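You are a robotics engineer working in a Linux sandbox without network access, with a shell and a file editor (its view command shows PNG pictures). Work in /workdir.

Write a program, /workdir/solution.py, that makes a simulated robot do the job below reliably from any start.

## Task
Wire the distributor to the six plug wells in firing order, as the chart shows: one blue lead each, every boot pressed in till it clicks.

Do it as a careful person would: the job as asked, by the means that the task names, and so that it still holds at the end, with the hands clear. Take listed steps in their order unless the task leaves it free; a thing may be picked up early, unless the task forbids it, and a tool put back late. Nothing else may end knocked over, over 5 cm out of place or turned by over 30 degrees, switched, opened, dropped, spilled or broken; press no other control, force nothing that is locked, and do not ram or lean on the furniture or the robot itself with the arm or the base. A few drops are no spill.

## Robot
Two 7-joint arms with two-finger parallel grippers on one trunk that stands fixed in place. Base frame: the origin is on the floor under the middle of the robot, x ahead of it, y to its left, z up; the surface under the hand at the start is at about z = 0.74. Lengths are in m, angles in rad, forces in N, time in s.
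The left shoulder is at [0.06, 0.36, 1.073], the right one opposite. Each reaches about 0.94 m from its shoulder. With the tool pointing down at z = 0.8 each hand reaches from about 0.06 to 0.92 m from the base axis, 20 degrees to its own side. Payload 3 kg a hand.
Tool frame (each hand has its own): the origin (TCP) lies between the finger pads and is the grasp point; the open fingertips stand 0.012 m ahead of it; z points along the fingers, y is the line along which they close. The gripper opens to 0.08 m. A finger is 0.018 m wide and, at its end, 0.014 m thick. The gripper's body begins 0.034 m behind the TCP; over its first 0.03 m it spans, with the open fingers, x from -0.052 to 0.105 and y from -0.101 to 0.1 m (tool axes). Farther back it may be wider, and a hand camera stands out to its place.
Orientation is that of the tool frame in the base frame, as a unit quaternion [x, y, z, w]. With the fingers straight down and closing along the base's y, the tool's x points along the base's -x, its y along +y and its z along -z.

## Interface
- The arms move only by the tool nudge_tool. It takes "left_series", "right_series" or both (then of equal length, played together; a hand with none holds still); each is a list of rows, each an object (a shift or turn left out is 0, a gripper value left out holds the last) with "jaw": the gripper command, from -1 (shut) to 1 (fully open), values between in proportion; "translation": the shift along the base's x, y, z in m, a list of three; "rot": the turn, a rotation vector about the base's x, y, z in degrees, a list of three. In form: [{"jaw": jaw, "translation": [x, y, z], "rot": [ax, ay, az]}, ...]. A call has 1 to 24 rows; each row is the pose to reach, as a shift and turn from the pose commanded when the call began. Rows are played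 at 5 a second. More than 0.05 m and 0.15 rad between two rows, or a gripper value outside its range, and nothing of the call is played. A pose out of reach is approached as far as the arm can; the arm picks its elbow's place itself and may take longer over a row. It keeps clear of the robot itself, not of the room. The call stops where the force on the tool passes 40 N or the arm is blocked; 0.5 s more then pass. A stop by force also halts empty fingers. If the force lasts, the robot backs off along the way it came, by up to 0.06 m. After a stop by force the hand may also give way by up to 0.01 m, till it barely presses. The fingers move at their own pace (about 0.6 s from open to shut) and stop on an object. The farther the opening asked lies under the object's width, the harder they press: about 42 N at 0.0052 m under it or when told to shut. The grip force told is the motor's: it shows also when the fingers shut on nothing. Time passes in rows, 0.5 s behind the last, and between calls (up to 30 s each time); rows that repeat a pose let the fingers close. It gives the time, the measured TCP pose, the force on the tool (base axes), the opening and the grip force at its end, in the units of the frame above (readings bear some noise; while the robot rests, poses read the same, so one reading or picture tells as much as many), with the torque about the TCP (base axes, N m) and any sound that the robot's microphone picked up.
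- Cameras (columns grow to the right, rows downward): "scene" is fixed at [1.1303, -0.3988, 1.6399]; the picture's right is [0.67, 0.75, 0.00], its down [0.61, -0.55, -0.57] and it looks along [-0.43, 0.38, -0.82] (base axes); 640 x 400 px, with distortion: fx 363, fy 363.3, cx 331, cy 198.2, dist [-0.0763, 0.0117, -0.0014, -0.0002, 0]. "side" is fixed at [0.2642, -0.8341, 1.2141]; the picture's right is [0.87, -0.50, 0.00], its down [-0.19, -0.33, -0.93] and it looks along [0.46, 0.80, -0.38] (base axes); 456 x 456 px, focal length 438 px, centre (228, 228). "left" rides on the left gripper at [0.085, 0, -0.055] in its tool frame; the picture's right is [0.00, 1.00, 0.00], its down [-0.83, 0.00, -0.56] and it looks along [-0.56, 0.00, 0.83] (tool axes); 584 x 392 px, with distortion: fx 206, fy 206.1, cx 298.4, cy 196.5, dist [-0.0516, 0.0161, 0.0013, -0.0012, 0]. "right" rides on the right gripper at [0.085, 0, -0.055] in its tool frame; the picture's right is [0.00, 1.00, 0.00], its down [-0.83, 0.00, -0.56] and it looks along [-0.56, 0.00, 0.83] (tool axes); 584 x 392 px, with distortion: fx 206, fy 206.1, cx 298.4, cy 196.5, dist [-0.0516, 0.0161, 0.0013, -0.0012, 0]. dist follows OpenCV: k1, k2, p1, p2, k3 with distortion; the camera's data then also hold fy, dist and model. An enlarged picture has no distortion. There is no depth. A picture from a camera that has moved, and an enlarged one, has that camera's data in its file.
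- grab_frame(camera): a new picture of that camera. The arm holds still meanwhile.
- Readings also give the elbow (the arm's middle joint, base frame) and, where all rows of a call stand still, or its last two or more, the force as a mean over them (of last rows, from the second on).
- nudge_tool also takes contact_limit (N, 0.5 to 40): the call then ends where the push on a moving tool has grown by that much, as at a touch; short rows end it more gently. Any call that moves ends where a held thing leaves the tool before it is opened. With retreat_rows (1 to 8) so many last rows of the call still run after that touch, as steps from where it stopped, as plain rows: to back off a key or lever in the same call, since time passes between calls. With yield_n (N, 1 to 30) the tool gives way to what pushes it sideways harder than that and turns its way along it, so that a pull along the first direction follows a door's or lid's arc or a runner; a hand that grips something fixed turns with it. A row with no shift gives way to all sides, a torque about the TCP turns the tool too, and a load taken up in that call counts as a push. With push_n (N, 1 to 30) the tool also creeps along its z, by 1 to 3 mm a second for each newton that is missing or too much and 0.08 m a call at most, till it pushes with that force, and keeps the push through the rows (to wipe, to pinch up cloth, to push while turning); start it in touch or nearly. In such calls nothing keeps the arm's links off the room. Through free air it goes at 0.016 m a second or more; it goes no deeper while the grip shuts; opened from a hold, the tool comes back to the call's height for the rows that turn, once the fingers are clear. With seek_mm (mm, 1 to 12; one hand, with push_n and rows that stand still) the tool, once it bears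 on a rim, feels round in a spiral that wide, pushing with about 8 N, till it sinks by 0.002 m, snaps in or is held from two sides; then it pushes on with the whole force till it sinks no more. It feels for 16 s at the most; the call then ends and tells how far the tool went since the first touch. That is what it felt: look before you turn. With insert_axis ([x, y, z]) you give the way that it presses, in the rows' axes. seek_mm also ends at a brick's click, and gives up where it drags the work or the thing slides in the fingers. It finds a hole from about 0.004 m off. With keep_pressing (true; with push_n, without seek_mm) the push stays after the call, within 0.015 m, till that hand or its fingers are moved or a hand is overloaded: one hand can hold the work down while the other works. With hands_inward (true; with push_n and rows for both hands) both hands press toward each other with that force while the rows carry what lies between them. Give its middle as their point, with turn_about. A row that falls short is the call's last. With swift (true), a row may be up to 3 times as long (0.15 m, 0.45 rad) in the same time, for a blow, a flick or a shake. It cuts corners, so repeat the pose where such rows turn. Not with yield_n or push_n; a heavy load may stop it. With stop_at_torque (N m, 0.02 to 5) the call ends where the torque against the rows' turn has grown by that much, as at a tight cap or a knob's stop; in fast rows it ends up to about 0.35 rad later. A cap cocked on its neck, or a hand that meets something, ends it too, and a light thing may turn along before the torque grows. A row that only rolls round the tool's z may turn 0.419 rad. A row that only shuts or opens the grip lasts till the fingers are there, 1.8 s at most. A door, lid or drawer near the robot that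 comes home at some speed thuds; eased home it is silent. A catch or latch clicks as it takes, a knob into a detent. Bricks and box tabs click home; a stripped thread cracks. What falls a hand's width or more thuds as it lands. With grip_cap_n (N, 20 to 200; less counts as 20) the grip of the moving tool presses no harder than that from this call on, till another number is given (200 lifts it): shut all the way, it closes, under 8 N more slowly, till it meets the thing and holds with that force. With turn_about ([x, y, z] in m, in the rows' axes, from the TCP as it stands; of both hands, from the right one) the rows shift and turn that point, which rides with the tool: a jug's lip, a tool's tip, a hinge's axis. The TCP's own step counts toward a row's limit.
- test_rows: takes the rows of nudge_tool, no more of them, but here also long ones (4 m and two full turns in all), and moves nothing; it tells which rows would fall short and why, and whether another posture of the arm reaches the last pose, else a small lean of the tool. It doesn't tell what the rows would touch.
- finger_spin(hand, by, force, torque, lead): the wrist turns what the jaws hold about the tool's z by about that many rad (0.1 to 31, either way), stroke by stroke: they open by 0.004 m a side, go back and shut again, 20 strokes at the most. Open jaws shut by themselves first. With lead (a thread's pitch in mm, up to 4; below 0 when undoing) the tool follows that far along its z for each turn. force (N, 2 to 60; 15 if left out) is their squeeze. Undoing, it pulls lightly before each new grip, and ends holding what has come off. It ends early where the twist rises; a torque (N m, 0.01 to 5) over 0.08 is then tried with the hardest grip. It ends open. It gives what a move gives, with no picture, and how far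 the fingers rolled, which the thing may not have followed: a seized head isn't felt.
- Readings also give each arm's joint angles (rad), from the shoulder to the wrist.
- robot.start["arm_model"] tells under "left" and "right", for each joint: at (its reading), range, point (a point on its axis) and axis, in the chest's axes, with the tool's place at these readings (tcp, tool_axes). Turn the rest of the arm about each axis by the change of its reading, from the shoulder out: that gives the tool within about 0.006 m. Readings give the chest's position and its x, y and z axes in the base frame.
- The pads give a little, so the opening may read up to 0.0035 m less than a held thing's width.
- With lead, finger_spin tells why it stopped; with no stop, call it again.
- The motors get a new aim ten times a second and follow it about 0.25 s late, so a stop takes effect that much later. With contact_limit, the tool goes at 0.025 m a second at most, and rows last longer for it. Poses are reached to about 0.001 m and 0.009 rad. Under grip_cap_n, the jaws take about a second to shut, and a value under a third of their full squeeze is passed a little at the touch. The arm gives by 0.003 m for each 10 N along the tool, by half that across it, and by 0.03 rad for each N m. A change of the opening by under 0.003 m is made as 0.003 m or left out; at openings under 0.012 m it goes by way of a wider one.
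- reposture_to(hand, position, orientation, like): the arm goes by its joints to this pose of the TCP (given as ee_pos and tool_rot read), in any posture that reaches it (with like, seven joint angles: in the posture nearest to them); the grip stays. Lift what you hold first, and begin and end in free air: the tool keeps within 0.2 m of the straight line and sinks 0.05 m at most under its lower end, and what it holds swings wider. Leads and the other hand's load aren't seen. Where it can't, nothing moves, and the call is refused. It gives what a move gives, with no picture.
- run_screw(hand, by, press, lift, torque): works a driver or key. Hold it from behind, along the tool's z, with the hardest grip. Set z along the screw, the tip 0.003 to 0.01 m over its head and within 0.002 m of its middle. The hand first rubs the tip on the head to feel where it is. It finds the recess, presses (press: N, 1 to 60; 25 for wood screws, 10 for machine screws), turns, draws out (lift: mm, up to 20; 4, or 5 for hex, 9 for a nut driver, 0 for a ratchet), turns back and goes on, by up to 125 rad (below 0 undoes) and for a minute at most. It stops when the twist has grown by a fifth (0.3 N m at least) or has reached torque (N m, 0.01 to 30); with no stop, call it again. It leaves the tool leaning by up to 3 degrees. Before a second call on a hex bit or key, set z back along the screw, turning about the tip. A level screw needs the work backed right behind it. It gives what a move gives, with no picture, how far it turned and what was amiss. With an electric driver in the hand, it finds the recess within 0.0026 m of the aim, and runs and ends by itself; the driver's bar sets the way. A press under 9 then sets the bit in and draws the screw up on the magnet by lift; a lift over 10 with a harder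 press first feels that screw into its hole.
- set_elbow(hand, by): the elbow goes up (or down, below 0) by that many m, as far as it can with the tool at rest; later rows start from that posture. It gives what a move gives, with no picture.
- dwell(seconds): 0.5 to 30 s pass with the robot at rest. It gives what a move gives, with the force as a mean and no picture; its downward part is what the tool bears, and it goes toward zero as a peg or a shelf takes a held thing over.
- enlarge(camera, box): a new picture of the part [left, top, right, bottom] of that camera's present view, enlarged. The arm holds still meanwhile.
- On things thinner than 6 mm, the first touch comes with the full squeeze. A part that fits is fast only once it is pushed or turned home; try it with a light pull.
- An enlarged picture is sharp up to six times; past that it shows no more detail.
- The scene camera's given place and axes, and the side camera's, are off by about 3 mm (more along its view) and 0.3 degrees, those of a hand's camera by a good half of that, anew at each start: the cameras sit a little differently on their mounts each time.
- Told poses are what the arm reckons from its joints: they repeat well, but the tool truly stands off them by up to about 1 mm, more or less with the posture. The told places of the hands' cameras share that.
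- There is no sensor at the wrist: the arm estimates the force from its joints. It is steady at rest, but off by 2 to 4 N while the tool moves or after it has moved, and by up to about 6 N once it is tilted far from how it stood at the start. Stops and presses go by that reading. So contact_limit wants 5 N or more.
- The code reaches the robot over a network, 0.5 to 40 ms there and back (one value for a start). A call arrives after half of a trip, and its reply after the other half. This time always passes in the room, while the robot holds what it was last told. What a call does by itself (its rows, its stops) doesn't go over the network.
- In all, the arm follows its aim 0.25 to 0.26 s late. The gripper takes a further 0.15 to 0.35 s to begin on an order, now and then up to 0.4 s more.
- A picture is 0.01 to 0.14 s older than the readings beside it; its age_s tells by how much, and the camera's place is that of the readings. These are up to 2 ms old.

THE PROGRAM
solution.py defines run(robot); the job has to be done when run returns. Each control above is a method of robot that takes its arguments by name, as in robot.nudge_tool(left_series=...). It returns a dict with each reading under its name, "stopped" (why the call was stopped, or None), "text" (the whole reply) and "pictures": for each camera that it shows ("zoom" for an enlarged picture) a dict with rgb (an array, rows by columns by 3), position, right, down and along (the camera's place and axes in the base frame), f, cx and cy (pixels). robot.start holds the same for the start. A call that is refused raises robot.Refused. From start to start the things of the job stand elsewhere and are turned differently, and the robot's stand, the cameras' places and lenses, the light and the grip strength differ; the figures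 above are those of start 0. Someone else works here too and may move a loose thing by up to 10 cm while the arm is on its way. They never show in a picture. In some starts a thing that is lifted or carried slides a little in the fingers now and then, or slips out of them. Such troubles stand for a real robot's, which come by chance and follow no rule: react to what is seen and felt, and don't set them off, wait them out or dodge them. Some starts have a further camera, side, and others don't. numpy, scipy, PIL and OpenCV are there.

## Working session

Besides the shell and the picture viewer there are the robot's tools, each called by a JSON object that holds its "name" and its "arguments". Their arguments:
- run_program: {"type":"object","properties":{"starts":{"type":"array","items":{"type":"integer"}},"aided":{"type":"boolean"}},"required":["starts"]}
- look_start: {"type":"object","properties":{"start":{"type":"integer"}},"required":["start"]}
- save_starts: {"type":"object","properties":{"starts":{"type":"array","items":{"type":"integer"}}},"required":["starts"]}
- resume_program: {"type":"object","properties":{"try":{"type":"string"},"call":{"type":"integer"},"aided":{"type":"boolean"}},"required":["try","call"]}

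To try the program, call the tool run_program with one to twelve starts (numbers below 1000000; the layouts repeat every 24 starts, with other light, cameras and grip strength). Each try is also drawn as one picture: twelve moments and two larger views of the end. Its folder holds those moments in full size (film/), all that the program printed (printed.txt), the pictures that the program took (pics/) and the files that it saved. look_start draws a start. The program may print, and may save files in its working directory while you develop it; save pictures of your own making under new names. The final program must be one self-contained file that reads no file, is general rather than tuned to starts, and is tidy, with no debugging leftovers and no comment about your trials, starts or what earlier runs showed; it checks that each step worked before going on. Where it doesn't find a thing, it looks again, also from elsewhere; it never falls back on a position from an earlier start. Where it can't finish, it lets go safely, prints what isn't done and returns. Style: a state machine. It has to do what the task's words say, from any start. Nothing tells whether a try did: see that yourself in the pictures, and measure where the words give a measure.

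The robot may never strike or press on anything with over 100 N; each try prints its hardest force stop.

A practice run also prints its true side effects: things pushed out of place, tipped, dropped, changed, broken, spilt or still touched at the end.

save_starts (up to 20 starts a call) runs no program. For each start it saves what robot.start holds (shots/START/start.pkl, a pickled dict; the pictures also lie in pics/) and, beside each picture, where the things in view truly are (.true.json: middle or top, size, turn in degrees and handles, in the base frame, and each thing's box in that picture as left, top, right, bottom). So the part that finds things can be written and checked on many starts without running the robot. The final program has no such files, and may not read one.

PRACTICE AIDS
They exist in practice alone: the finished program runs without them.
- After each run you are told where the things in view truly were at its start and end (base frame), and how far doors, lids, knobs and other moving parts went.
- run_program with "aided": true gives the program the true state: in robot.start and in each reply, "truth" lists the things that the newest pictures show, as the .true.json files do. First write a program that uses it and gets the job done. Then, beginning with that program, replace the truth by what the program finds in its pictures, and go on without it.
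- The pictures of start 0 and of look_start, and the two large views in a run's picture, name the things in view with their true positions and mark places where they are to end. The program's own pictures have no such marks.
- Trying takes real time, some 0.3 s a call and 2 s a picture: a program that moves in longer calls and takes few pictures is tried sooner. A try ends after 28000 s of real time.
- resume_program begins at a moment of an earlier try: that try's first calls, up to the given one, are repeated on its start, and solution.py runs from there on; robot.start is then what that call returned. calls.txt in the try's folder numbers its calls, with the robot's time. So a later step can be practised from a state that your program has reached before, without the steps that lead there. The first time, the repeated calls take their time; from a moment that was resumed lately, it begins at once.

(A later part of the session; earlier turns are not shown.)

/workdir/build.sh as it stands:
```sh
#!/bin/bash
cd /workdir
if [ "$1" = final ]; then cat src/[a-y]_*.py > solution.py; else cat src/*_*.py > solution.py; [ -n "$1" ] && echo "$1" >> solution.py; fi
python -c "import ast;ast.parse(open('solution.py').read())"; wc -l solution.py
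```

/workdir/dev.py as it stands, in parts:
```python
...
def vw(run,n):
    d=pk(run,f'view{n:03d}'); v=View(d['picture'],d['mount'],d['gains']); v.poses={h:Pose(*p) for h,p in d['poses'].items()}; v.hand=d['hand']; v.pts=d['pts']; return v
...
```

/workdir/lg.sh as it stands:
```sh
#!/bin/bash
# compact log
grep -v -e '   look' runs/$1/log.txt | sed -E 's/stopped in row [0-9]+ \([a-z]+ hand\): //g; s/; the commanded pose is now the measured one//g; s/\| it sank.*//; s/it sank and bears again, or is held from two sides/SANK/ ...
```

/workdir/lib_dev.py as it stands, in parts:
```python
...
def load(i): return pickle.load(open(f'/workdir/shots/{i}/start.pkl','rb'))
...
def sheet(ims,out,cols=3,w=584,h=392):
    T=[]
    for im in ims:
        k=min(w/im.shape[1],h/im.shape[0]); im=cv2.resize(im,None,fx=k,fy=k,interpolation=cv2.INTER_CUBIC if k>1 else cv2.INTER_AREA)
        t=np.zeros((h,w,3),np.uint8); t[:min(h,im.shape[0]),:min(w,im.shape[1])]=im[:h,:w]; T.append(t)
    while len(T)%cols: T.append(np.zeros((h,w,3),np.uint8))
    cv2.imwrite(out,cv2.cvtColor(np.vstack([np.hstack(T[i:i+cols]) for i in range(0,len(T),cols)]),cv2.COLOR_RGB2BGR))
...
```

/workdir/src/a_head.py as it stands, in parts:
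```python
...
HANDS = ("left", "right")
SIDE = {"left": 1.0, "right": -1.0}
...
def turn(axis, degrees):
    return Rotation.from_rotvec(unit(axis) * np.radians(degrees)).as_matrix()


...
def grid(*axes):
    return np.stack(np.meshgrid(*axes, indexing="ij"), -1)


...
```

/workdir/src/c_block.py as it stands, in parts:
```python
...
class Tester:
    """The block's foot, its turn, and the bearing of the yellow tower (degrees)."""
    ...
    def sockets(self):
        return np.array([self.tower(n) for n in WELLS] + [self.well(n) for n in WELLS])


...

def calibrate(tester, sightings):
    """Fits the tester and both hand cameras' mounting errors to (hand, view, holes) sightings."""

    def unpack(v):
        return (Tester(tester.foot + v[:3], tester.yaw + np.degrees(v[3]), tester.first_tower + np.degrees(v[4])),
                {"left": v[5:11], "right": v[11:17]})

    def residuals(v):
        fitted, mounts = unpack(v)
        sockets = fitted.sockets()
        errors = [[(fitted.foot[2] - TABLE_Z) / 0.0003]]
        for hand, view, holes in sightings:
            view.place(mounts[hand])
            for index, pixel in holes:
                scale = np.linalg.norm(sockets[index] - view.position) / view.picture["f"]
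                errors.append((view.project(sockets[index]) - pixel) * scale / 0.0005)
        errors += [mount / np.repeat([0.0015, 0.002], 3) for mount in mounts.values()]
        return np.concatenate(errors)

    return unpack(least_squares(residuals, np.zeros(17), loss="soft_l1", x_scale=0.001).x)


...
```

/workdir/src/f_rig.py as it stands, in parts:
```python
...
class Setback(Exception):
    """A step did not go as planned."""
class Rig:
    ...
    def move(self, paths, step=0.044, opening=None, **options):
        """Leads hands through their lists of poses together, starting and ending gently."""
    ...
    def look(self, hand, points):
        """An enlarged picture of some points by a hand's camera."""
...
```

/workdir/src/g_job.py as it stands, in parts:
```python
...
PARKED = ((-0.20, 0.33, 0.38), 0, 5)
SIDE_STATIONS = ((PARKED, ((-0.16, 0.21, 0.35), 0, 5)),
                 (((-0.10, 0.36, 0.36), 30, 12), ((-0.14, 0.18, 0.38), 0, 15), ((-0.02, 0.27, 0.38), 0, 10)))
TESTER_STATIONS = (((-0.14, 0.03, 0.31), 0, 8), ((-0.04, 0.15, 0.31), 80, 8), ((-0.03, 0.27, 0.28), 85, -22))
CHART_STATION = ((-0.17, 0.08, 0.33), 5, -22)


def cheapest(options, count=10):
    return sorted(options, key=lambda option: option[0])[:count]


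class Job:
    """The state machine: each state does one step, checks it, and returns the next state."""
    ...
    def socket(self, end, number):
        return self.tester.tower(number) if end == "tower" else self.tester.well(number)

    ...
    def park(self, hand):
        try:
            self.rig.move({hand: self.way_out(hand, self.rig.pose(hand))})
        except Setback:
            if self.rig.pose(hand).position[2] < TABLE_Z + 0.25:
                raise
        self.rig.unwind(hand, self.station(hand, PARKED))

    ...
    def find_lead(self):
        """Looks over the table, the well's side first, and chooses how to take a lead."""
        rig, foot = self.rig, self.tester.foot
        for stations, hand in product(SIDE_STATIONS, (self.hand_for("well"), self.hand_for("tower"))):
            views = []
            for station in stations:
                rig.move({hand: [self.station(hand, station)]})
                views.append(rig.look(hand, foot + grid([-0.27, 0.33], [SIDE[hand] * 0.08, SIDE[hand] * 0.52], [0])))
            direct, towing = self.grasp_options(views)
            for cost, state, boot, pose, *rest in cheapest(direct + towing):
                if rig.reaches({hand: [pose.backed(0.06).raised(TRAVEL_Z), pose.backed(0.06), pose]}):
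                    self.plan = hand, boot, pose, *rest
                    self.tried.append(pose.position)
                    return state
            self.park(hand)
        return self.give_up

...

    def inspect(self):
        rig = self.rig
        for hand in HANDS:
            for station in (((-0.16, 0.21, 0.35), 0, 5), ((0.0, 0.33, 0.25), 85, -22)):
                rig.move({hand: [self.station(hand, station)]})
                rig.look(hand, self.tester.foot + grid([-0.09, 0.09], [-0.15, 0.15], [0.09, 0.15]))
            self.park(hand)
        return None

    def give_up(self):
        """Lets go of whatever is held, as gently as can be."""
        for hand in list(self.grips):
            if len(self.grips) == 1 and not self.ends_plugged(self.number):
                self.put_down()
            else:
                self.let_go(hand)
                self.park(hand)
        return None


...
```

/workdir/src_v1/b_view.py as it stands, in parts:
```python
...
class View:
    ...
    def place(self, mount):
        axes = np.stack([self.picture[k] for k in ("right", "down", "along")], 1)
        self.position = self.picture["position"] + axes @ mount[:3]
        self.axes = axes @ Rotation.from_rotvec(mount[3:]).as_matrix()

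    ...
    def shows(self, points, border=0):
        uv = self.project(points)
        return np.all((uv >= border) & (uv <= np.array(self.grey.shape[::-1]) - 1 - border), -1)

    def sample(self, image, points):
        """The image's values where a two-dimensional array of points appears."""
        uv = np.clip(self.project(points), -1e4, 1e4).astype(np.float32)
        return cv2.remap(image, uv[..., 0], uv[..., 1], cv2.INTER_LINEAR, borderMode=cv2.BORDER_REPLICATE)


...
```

```bash
cd /workdir && python - <<'E'
from dev import *
ims=[]
for run in ('015_start0','015_start14'):
    ns=sorted(int(f.split('view')[1][:-4]) for f in glob.glob(f'runs/{run}/view*.pkl'))[-4:]
    ims+=[vw(run,n).picture['rgb'] for n in ns]; print(ns)
ims.append(vw('015_start0',3).picture['rgb'][::-1,::-1].copy())
sheet(ims,'v/a.png',3,520,350)
E
```

```text
[279, 281, 284, 286]
[277, 279, 282, 284]
```

View /workdir/v/a.png

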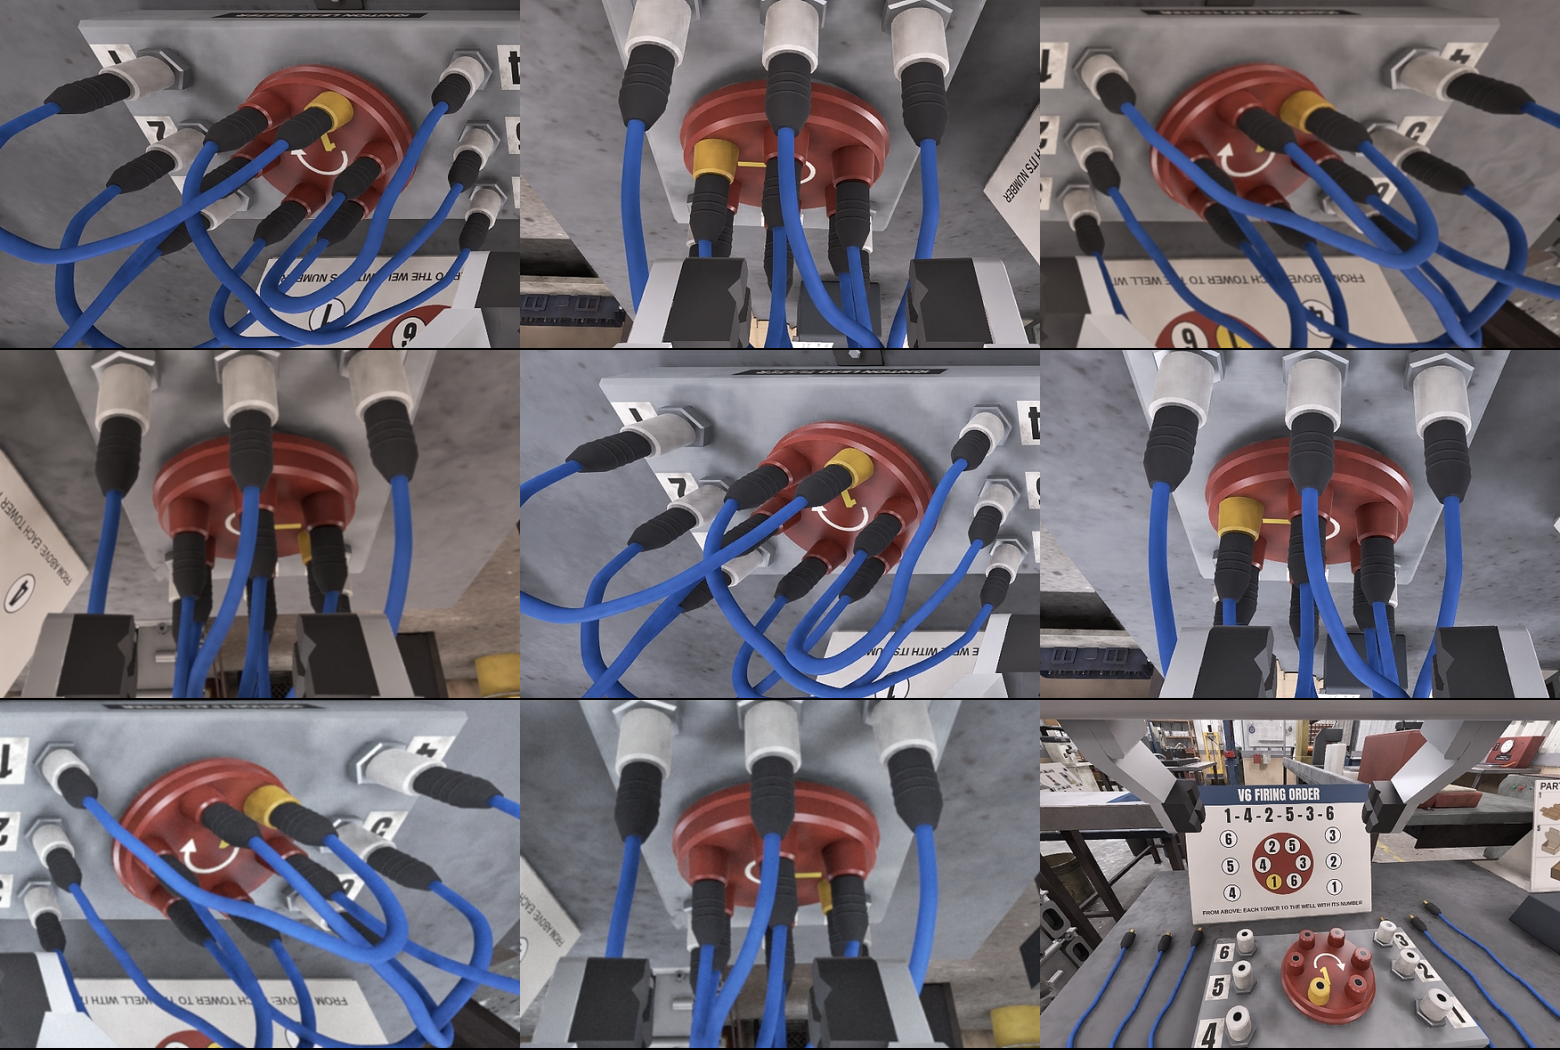

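```bash
cd /workdir && cat > t9.py <<'E'
from dev import *
for run,ns in (('015_start0',(279,281,284,286,5,7,9,12)),('015_start14',(277,279,282,284,5,7,9,12))):
    st=pickle.load(open(sorted(glob.glob(f'runs/{run}/state*.pkl'))[-1],'rb')); T=Tester(*st['tester'])
    for n in ns:
        v=vw(run,n); v.place(st['mounts'][v.hand])
        P=T.sockets()[:,None]+np.linspace(0.004,0.02,9)[:,None]*Z
        r=v.sample(v.rgb[...,0].copy(),P)/np.percentile(v.rgb[...,0],75)
        print(n,np.where(v.shows(P).all(1),np.median(r,1),-1).round(2))
E
python t9.py
```

```text
279 [0.37 0.26 0.39 0.32 0.28 0.35 0.32 0.3  0.29 0.36 0.35 0.35]
281 [0.34 0.31 0.31 0.37 0.31 0.33 0.33 0.31 0.38 0.39 0.42 0.38]
284 [0.3  0.42 0.39 0.27 0.21 0.29 0.33 0.32 0.27 0.25 0.23 0.19]
286 [0.29 0.23 0.29 0.28 0.28 0.23 0.35 0.34 0.25 0.26 0.28 0.32]
5 [1.13 0.49 0.98 0.87 0.52 0.73 1.02 1.05 0.33 1.28 1.04 0.49]
7 [0.87 0.72 0.63 0.82 0.88 0.73 0.69 0.63 0.32 0.16 0.16 1.34]
9 [ 0.69  0.93  1.05  0.97  1.02  1.02 -1.   -1.   -1.    0.98  0.63  0.93]
12 [1.08 0.58 0.82 0.86 0.58 0.98 1.29 1.12 0.72 1.05 1.01 0.43]
277 [0.34 0.26 0.41 0.32 0.25 0.32 0.29 0.29 0.25 0.38 0.38 0.37]
279 [0.3  0.26 0.31 0.36 0.31 0.29 0.35 0.31 0.33 0.34 0.37 0.34]
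282 [0.36 0.36 0.53 0.34 0.23 0.36 0.38 0.36 0.3  0.36 0.33 0.33]
284 [0.33 0.39 0.41 0.41 0.39 0.37 0.43 0.38 0.29 0.3  0.42 0.44]
5 [1.16 0.55 1.05 0.91 0.66 0.75 1.09 1.1  1.22 1.28 0.99 0.56]
7 [0.82 0.8  0.65 0.96 0.95 0.7  0.76 0.7  0.62 0.19 0.18 1.31]
9 [ 0.65  0.88  1.01  1.02  0.98  1.09 -1.   -1.   -1.    1.09  0.62  0.99]
12 [1.2  0.63 0.9  0.88 0.7  0.99 1.32 1.17 0.75 1.01 0.99 0.37]
```

```bash
cd /workdir && sed -i 's/P=T.sockets()\[:,None\]+np.linspace(0.004,0.02,9)\[:,None\]\*Z/P=T.sockets()[:,None]+np.array([turn(Z,a)@X*0.007 for a in range(0,360,30)])/' t9.py && python t9.py
```

```text
279 [0.35 0.26 0.35 0.3  0.29 0.33 0.3  0.3  0.3  0.33 0.31 0.31]
281 [0.32 0.27 0.31 0.33 0.31 0.34 0.32 0.3  0.36 0.37 0.37 0.35]
284 [0.28 0.36 0.35 0.29 0.22 0.3  0.33 0.31 0.27 0.27 0.27 0.28]
286 [0.25 0.24 0.36 0.25 0.28 0.18 0.31 0.32 0.26 0.25 0.29 0.29]
5 [1.42 0.96 1.12 0.95 1.06 1.08 1.38 1.41 0.34 1.38 1.39 1.41]
7 [1.37 0.92 0.92 0.92 0.88 0.99 1.37 1.36 1.33 1.36 1.33 1.36]
9 [1.5  0.99 0.95 1.05 0.89 1.06 1.46 1.44 1.43 1.48 1.46 1.49]
12 [1.38 0.88 1.   0.93 0.95 1.04 1.4  1.48 1.53 1.43 1.43 0.58]
277 [0.34 0.25 0.34 0.31 0.27 0.3  0.32 0.32 0.3  0.36 0.35 0.34]
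279 [0.29 0.26 0.33 0.29 0.27 0.29 0.3  0.28 0.32 0.33 0.33 0.31]
282 [0.32 0.42 0.47 0.36 0.27 0.34 0.37 0.36 0.3  0.36 0.33 0.43]
284 [0.34 0.36 0.43 0.37 0.35 0.34 0.37 0.37 0.3  0.37 0.39 0.39]
5 [1.39 1.01 1.14 1.02 1.09 1.1  1.36 1.38 1.14 1.37 1.37 1.37]
7 [1.38 0.98 0.96 1.01 0.92 1.03 1.37 1.36 1.33 1.38 1.36 1.38]
9 [1.47 1.06 1.02 1.11 0.96 1.11 1.47 1.47 1.4  1.5  1.47 1.47]
12 [1.35 0.92 1.02 0.96 0.98 1.04 1.36 1.42 1.47 1.35 1.37 0.38]
```

```bash
cd /workdir && python - <<'E'
p='src/g_job.py'; s=open(p).read()
def swap(start,end,new):
    global s
    a=s.index(start); b=s.index(end,a); s=s[:a]+new+s[b:]
swap("    def inspect(","    def give_up",'''    def inspect(self):
        """Looks at every socket once more, in case a boot has been pulled out again."""
        rig, views = self.rig, []
        for hand in HANDS:
            for station in INSPECTION_STATIONS:
                rig.move({hand: [self.station(hand, station)]})
                views.append(rig.look(hand, self.tester.foot + grid([-0.09, 0.09], [-0.15, 0.15], [0.09, 0.15])))
            self.park(hand)
        self.plugged -= {key for key in self.plugged if sum(looks_empty(view, self.socket(*key)) for view in views) > 1}
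        if len(self.plugged) < len(self.tester.sockets()):
            raise Setback("a socket is empty")
        return None

''')
swap("SIDE_STATIONS = ","TESTER_STATIONS",'')
s=s.replace('''CHART_STATION = ((-0.17, 0.08, 0.33), 5, -22)
''','''CHART_STATION = ((-0.17, 0.08, 0.33), 5, -22)
INSPECTION_STATIONS = (((-0.16, 0.21, 0.35), 0, 5), ((0.0, 0.33, 0.25), 85, -22))

# Searches for a lead: the stations, and the stretch of table that they look at (from, to in y).
SEARCHES = (((PARKED, ((-0.16, 0.21, 0.35), 0, 5)), (0.08, 0.52)),
            ((((-0.10, 0.36, 0.36), 30, 12), ((-0.14, 0.18, 0.38), 0, 15), ((-0.02, 0.27, 0.38), 0, 10)), (0.08, 0.52)),
            ((((-0.22, 0.18, 0.38), 20, 15), ((-0.22, 0.02, 0.38), 0, 15), ((-0.08, 0.10, 0.42), 0, 22)), (-0.2, 0.25)))
''')
s=s.replace('''for stations, hand in product(SIDE_STATIONS,''','''for (stations, stretch), hand in product(SEARCHES,''').replace("grid([-0.27, 0.33], [SIDE[hand] * 0.08, SIDE[hand] * 0.52], [0])","grid([-0.27, 0.33], np.multiply(SIDE[hand], stretch), [0])")
open(p,'w').write(s)
p='src/c_block.py'; s=open(p).read()
s=s.replace('''def calibrate(''','''def looks_empty(view, socket):
    """Whether the light ring round a socket's hole shows, which a seated boot would cover."""
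    red = np.ascontiguousarray(view.rgb[..., 0])
    ring = socket + np.array([[turn(Z, a) @ X * 0.007 for a in range(0, 360, 30)]])
    return np.median(view.sample(red, ring)) > 0.7 * np.percentile(red, 75)


def calibrate(''')
open(p,'w').write(s)
E
./build.sh
```

```text
1213 solution.py
```

{"name": "run_program", "arguments": {"starts": [25,28,31,35]}}

```text
start 25: the program ran to its end; ended at 495 s after 311 calls; force stops 0; side effects: none; picture: runs/016_start25/film.png
truly, at the start (base frame, m): ignition lead middle [0.489, -0.299, 0.745]; lead boot middle [0.338, -0.305, 0.749], turned -88.0 degrees; lead boot middle [0.636, -0.272, 0.749], turned -80.0 degrees; ignition lead middle [0.492, -0.402, 0.745]; lead boot middle [0.347, -0.361, 0.749], turned -100.0 degrees; lead boot middle [0.637, -0.445, 0.749], turned -112.0 degrees; ignition lead middle [0.605, -0.319, 0.749]; lead boot middle [0.465, -0.262, 0.749], turned -107.0 degrees; lead boot middle [0.746, -0.371, 0.749], turned -115.0 degrees; ignition lead middle [0.508, 0.137, 0.745]; lead boot middle [0.359, 0.117, 0.749], turned -87.0 degrees; lead boot middle [0.658, 0.157, 0.749], turned -78.0 degrees; ignition lead middle [0.478, 0.221, 0.745]; lead boot middle [0.327, 0.212, 0.749], turned -89.0 degrees; lead boot middle [0.628, 0.218, 0.749], turned -89.0 degrees; ignition lead middle [0.614, 0.254, 0.745]
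truly, at the end (base frame, m): ignition lead middle [0.564, -0.119, 0.922]; lead boot middle [0.531, -0.188, 0.842], turned -4.0 degrees; lead boot middle [0.57, -0.048, 0.854], turned 49.0 degrees; ignition lead middle [0.567, -0.149, 0.929]; lead boot middle [0.59, -0.189, 0.842], turned -1.0 degrees; lead boot middle [0.53, -0.116, 0.854], turned 55.0 degrees; ignition lead middle [0.488, -0.119, 0.924]; lead boot middle [0.47, -0.189, 0.842], turned 0.0 degrees; lead boot middle [0.49, -0.047, 0.854], turned 50.0 degrees; ignition lead middle [0.552, -0.024, 0.919]; lead boot middle [0.59, 0.048, 0.842], turned -180.0 degrees; lead boot middle [0.491, -0.092, 0.854], turned 123.0 degrees; ignition lead middle [0.561, -0.022, 0.919]; lead boot middle [0.53, 0.048, 0.842], turned -178.0 degrees; lead boot middle [0.569, -0.093, 0.854], turned 120.0 degrees; ignition lead middle [0.505, 0.017, 0.929]
All six leads are plugged in.
plugged 12 states 42 real 902

start 28: the program ran to its end; ended at 470 s after 298 calls; force stops 0; side effects: none; picture: runs/016_start28/film.png
truly, at the start (base frame, m): ignition lead middle [0.592, -0.164, 0.745]; lead boot middle [0.443, -0.142, 0.749], turned -96.0 degrees; lead boot middle [0.742, -0.173, 0.749], turned -96.0 degrees; ignition lead middle [0.595, -0.251, 0.745]; lead boot middle [0.445, -0.263, 0.749], turned -83.0 degrees; lead boot middle [0.743, -0.226, 0.749], turned -83.0 degrees; ignition lead middle [0.666, -0.36, 0.745]; lead boot middle [0.517, -0.337, 0.749], turned -96.0 degrees; lead boot middle [0.816, -0.37, 0.749], turned -96.0 degrees; ignition lead middle [0.732, 0.211, 0.745]; lead boot middle [0.583, 0.234, 0.749], turned -101.0 degrees; lead boot middle [0.879, 0.178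, 0.749], turned -100.0 degrees; ignition lead middle [0.577, 0.276, 0.745]; lead boot middle [0.428, 0.294, 0.749], turned -96.0 degrees; lead boot middle [0.721, 0.236, 0.749], turned -106.0 degrees; ignition lead middle [0.713, 0.313, 0.745]
truly, at the end (base frame, m): ignition lead middle [0.588, -0.017, 0.924]; lead boot middle [0.57, -0.088, 0.842], turned 1.0 degrees; lead boot middle [0.59, 0.052, 0.854], turned 51.0 degrees; ignition lead middle [0.668, -0.049, 0.929]; lead boot middle [0.69, -0.089, 0.842], turned 0.0 degrees; lead boot middle [0.63, -0.016, 0.854], turned 57.0 degrees; ignition lead middle [0.661, -0.018, 0.923]; lead boot middle [0.631, -0.088, 0.842], turned -4.0 degrees; lead boot middle [0.67, 0.052, 0.854], turned 51.0 degrees; ignition lead middle [0.649, 0.078, 0.92]; lead boot middle [0.689, 0.148, 0.842], turned -172.0 degrees; lead boot middle [0.591, 0.008, 0.854], turned 121.0 degrees; ignition lead middle [0.66, 0.076, 0.921]; lead boot middle [0.63, 0.148, 0.842], turned 180.0 degrees; lead boot middle [0.669, 0.007, 0.854], turned 122.0 degrees; ignition lead middle [0.605, 0.116, 0.929]
All six leads are plugged in.
plugged 12 states 40 real 888

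start 31: the program ran to its end; ended at 472 s after 298 calls; force stops 0; side effects: none; picture: runs/016_start31/film.png
truly, at the start (base frame, m): ignition lead middle [0.577, -0.325, 0.745]; lead boot middle [0.426, -0.325, 0.749], turned -88.0 degrees; lead boot middle [0.727, -0.312, 0.749], turned -88.0 degrees; ignition lead middle [0.578, -0.402, 0.745]; lead boot middle [0.427, -0.4, 0.749], turned -88.0 degrees; lead boot middle [0.728, -0.391, 0.749], turned -88.0 degrees; ignition lead middle [0.58, -0.503, 0.745]; lead boot middle [0.439, -0.449, 0.749], turned -108.0 degrees; lead boot middle [0.725, -0.544, 0.749], turned -108.0 degrees; ignition lead middle [0.703, 0.101, 0.745]; lead boot middle [0.553, 0.081, 0.749], turned -85.0 degrees; lead boot middle [0.853, 0.107, 0.749], turned -85.0 degrees; ignition lead middle [0.587, 0.138, 0.745]; lead boot middle [0.436, 0.141, 0.749], turned -94.0 degrees; lead boot middle [0.737, 0.122, 0.749], turned -94.0 degrees; ignition lead middle [0.644, 0.239, 0.745]
truly, at the end (base frame, m): ignition lead middle [0.667, -0.2, 0.929]; lead boot middle [0.69, -0.239, 0.842], turned -1.0 degrees; lead boot middle [0.63, -0.166, 0.854], turned 52.0 degrees; ignition lead middle [0.664, -0.168, 0.922]; lead boot middle [0.631, -0.238, 0.842], turned -3.0 degrees; lead boot middle [0.67, -0.097, 0.854], turned 54.0 degrees; ignition lead middle [0.587, -0.169, 0.924]; lead boot middle [0.57, -0.239, 0.842], turned -1.0 degrees; lead boot middle [0.59, -0.098, 0.854], turned 46.0 degrees; ignition lead middle [0.652, -0.074, 0.919]; lead boot middle [0.69, -0.002, 0.842], turned -175.0 degrees; lead boot middle [0.591, -0.142, 0.854], turned 119.0 degrees; ignition lead middle [0.661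, -0.071, 0.919]; lead boot middle [0.63, -0.001, 0.842], turned -179.0 degrees; lead boot middle [0.669, -0.143, 0.854], turned 125.0 degrees; ignition lead middle [0.608, -0.035, 0.929]
All six leads are plugged in.
plugged 12 states 40 real 882

start 35: the program ran to its end; ended at 475 s after 298 calls; force stops 0; side effects: none; picture: runs/016_start35/film.png
truly, at the start (base frame, m): ignition lead middle [0.477, -0.172, 0.745]; lead boot middle [0.326, -0.167, 0.749], turned -89.0 degrees; lead boot middle [0.627, -0.164, 0.749], turned -90.0 degrees; ignition lead middle [0.483, -0.266, 0.745]; lead boot middle [0.333, -0.256, 0.749], turned -91.0 degrees; lead boot middle [0.634, -0.264, 0.749], turned -92.0 degrees; ignition lead middle [0.511, -0.349, 0.745]; lead boot middle [0.361, -0.334, 0.749], turned -93.0 degrees; lead boot middle [0.662, -0.351, 0.749], turned -93.0 degrees; ignition lead middle [0.477, 0.236, 0.749]; lead boot middle [0.327, 0.248, 0.749], turned -97.0 degrees; lead boot middle [0.626, 0.214, 0.75], turned -96.0 degrees; ignition lead middle [0.59, 0.252, 0.744]; lead boot middle [0.443, 0.224, 0.749], turned -82.0 degrees; lead boot middle [0.74, 0.268, 0.749], turned -82.0 degrees; ignition lead middle [0.527, 0.412, 0.745]
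truly, at the end (base frame, m): ignition lead middle [0.563, -0.018, 0.923]; lead boot middle [0.531, -0.088, 0.842], turned -4.0 degrees; lead boot middle [0.57, 0.052, 0.854], turned 52.0 degrees; ignition lead middle [0.567, -0.049, 0.929]; lead boot middle [0.59, -0.089, 0.842], turned -1.0 degrees; lead boot middle [0.53, -0.016, 0.854], turned 56.0 degrees; ignition lead middle [0.488, -0.018, 0.924]; lead boot middle [0.47, -0.089, 0.842], turned -2.0 degrees; lead boot middle [0.49, 0.052, 0.854], turned 57.0 degrees; ignition lead middle [0.505, 0.116, 0.929]; lead boot middle [0.47, 0.149, 0.842], turned 179.0 degrees; lead boot middle [0.529, 0.076, 0.854], turned 127.0 degrees; ignition lead middle [0.551, 0.076, 0.92]; lead boot middle [0.59, 0.148, 0.842], turned 179.0 degrees; lead boot middle [0.491, 0.008, 0.854], turned 127.0 degrees; ignition lead middle [0.561, 0.078, 0.92]
All six leads are plugged in.
plugged 12 states 40 real 906
```

```bash
cd /workdir; ls runs/016_start25 | grep -v -e view -e state; ls runs/016_start25/film | head -40; cat > rep.sh <<'E'
#!/bin/bash
for r in "$@"; do echo "#### $r"; ./lg.sh $r 220 | grep -e '!' -e SETB -e '== tow' -e '== unplug' -e '== put' -e '== give' -e 'pressed.*False' | grep -v -e 'SANK.*snap' -e 'reposture_to \[\] None'; done
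E
chmod +x rep.sh; ./rep.sh 016_start25 016_start28 016_start31 016_start35; for r in 016_start25 016_start28 016_start31 016_start35; do grep -c reposture runs/$r/log.txt; grep -h 'held' runs/$r/log.txt | awk '{print $2, $4}' | awk '$1==1{print $2}' | sort -n | tail -4 | tr '\n' ' '; echo;  grep -h 'held 2' runs/$r/log.txt | sed -E 's/.*\] ([0-9.]+) lean ([0-9.]+).*/\1:\2/' | tr '\n' ' '; echo; done
```

```text
calls.txt
film
film.png
log.txt
pics
printed.txt
solution.py
start.pkl
00_0s.png
01_23s.png
02_48s.png
03_71s.png
04_100s.png
05_126s.png
06_170s.png
07_213s.png
08_268s.png
09_333s.png
10_417s.png
11_495s.png
#### 016_start25
== tow lead 6 call 194 t 301
== tow lead 1 call 250 t 391
#### 016_start28
== tow lead 6 call 194 t 295
#### 016_start31
== tow lead 6 call 194 t 298
#### 016_start35
== tow lead 6 call 194 t 301
0
0.15 0.16 0.19 0.22 
0.92:46.7 0.88:39.7 0.89:45.6 0.87:40.9 0.91:47.1 0.84:39.8 0.88:46.8 0.86:41.1 0.89:46.2 0.90:40.4 0.93:44.2 0.86:39.8 
0
0.11 0.14 0.17 0.18 
0.92:47.2 0.92:40.1 0.89:45.4 0.93:39.2 0.91:46.1 0.91:38.7 0.90:45.9 0.92:34.7 0.91:47.4 0.93:25.0 0.89:46.9 0.83:25.1 
0
0.10 0.12 0.12 0.14 
0.90:43.7 0.88:39.9 0.83:46.5 0.91:40.6 0.92:46.8 0.89:39.1 0.88:46.5 0.92:39.8 0.88:46.1 0.91:37.7 0.87:46.7 0.86:39.1 
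0
0.16 0.18 0.23 0.40 
0.84:47.4 0.84:39.0 0.88:45.4 0.89:39.3 0.86:46.8 0.89:40.3 0.88:46.3 0.90:39.7 0.90:47.7 0.90:39.7 0.80:44.2 0.88:39.7 
```

```bash
cd /workdir && grep -n -B6 -A6 'held 1 gain 0.40' runs/016_start35/log.txt | cut -c1-200; python - <<'E'
from dev import *
ims=[cv2.imread(f)[...,::-1] for f in sorted(glob.glob('runs/016_start25/film/*.png'))[-4:]]
sheet(ims,'v/a.png',2,640,400)
E
```

```text
33-   look 41 right 
34-   held 2 gain 0.32 [ 0.0001 -0.0009  0.0103] [ 0.68 -0.01  0.74] 0.84 lean 47.4 tip moved [ 0.0006 -0.0012  0.0009]
35-   look 42 left 
36-   look 43 right 
37-   held 2 gain 0.25 [-0.0004  0.0005  0.0098] [0.78 0.01 0.63] 0.84 lean 39.0 tip moved [ 0.0009  0.0009 -0.0015]
38-   look 46 left 
39:   held 1 gain 0.40 [ 0.0002 -0.0015  0.0119] [0.68 0.02 0.73] 0.89 lean 47.3 tip moved [0.0002 0.0001 0.0015]
40-   ! 48 nudge_tool ['l'] stopped in row 3 (left hand): it sank and bears again, or is held from two sides; the commanded pose is now the measured one the left tool went since the first touch: [-0.0
41-   pressed 48 True bearing -180 tip-socket [ 0.0005 -0.0002 -0.0138] F [0.9, -2.3, 0.8] q [-1.628, -0.71, 2.37, 2.377, 0.525, -0.298, 0.463]
42-   grip 49 left 0.028 -> 0.0277 0.0 F [0.9, -1.8, -0.3]
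43-== plug_well lead 2 call 51 t 79
44-   look 52 right 
45-   held 1 gain 0.02 [0.0005 0.0005 0.0086] [0.79 0.01 0.61] 0.84 lean 37.9 tip moved [ 0.0012 -0.     -0.0015]
```

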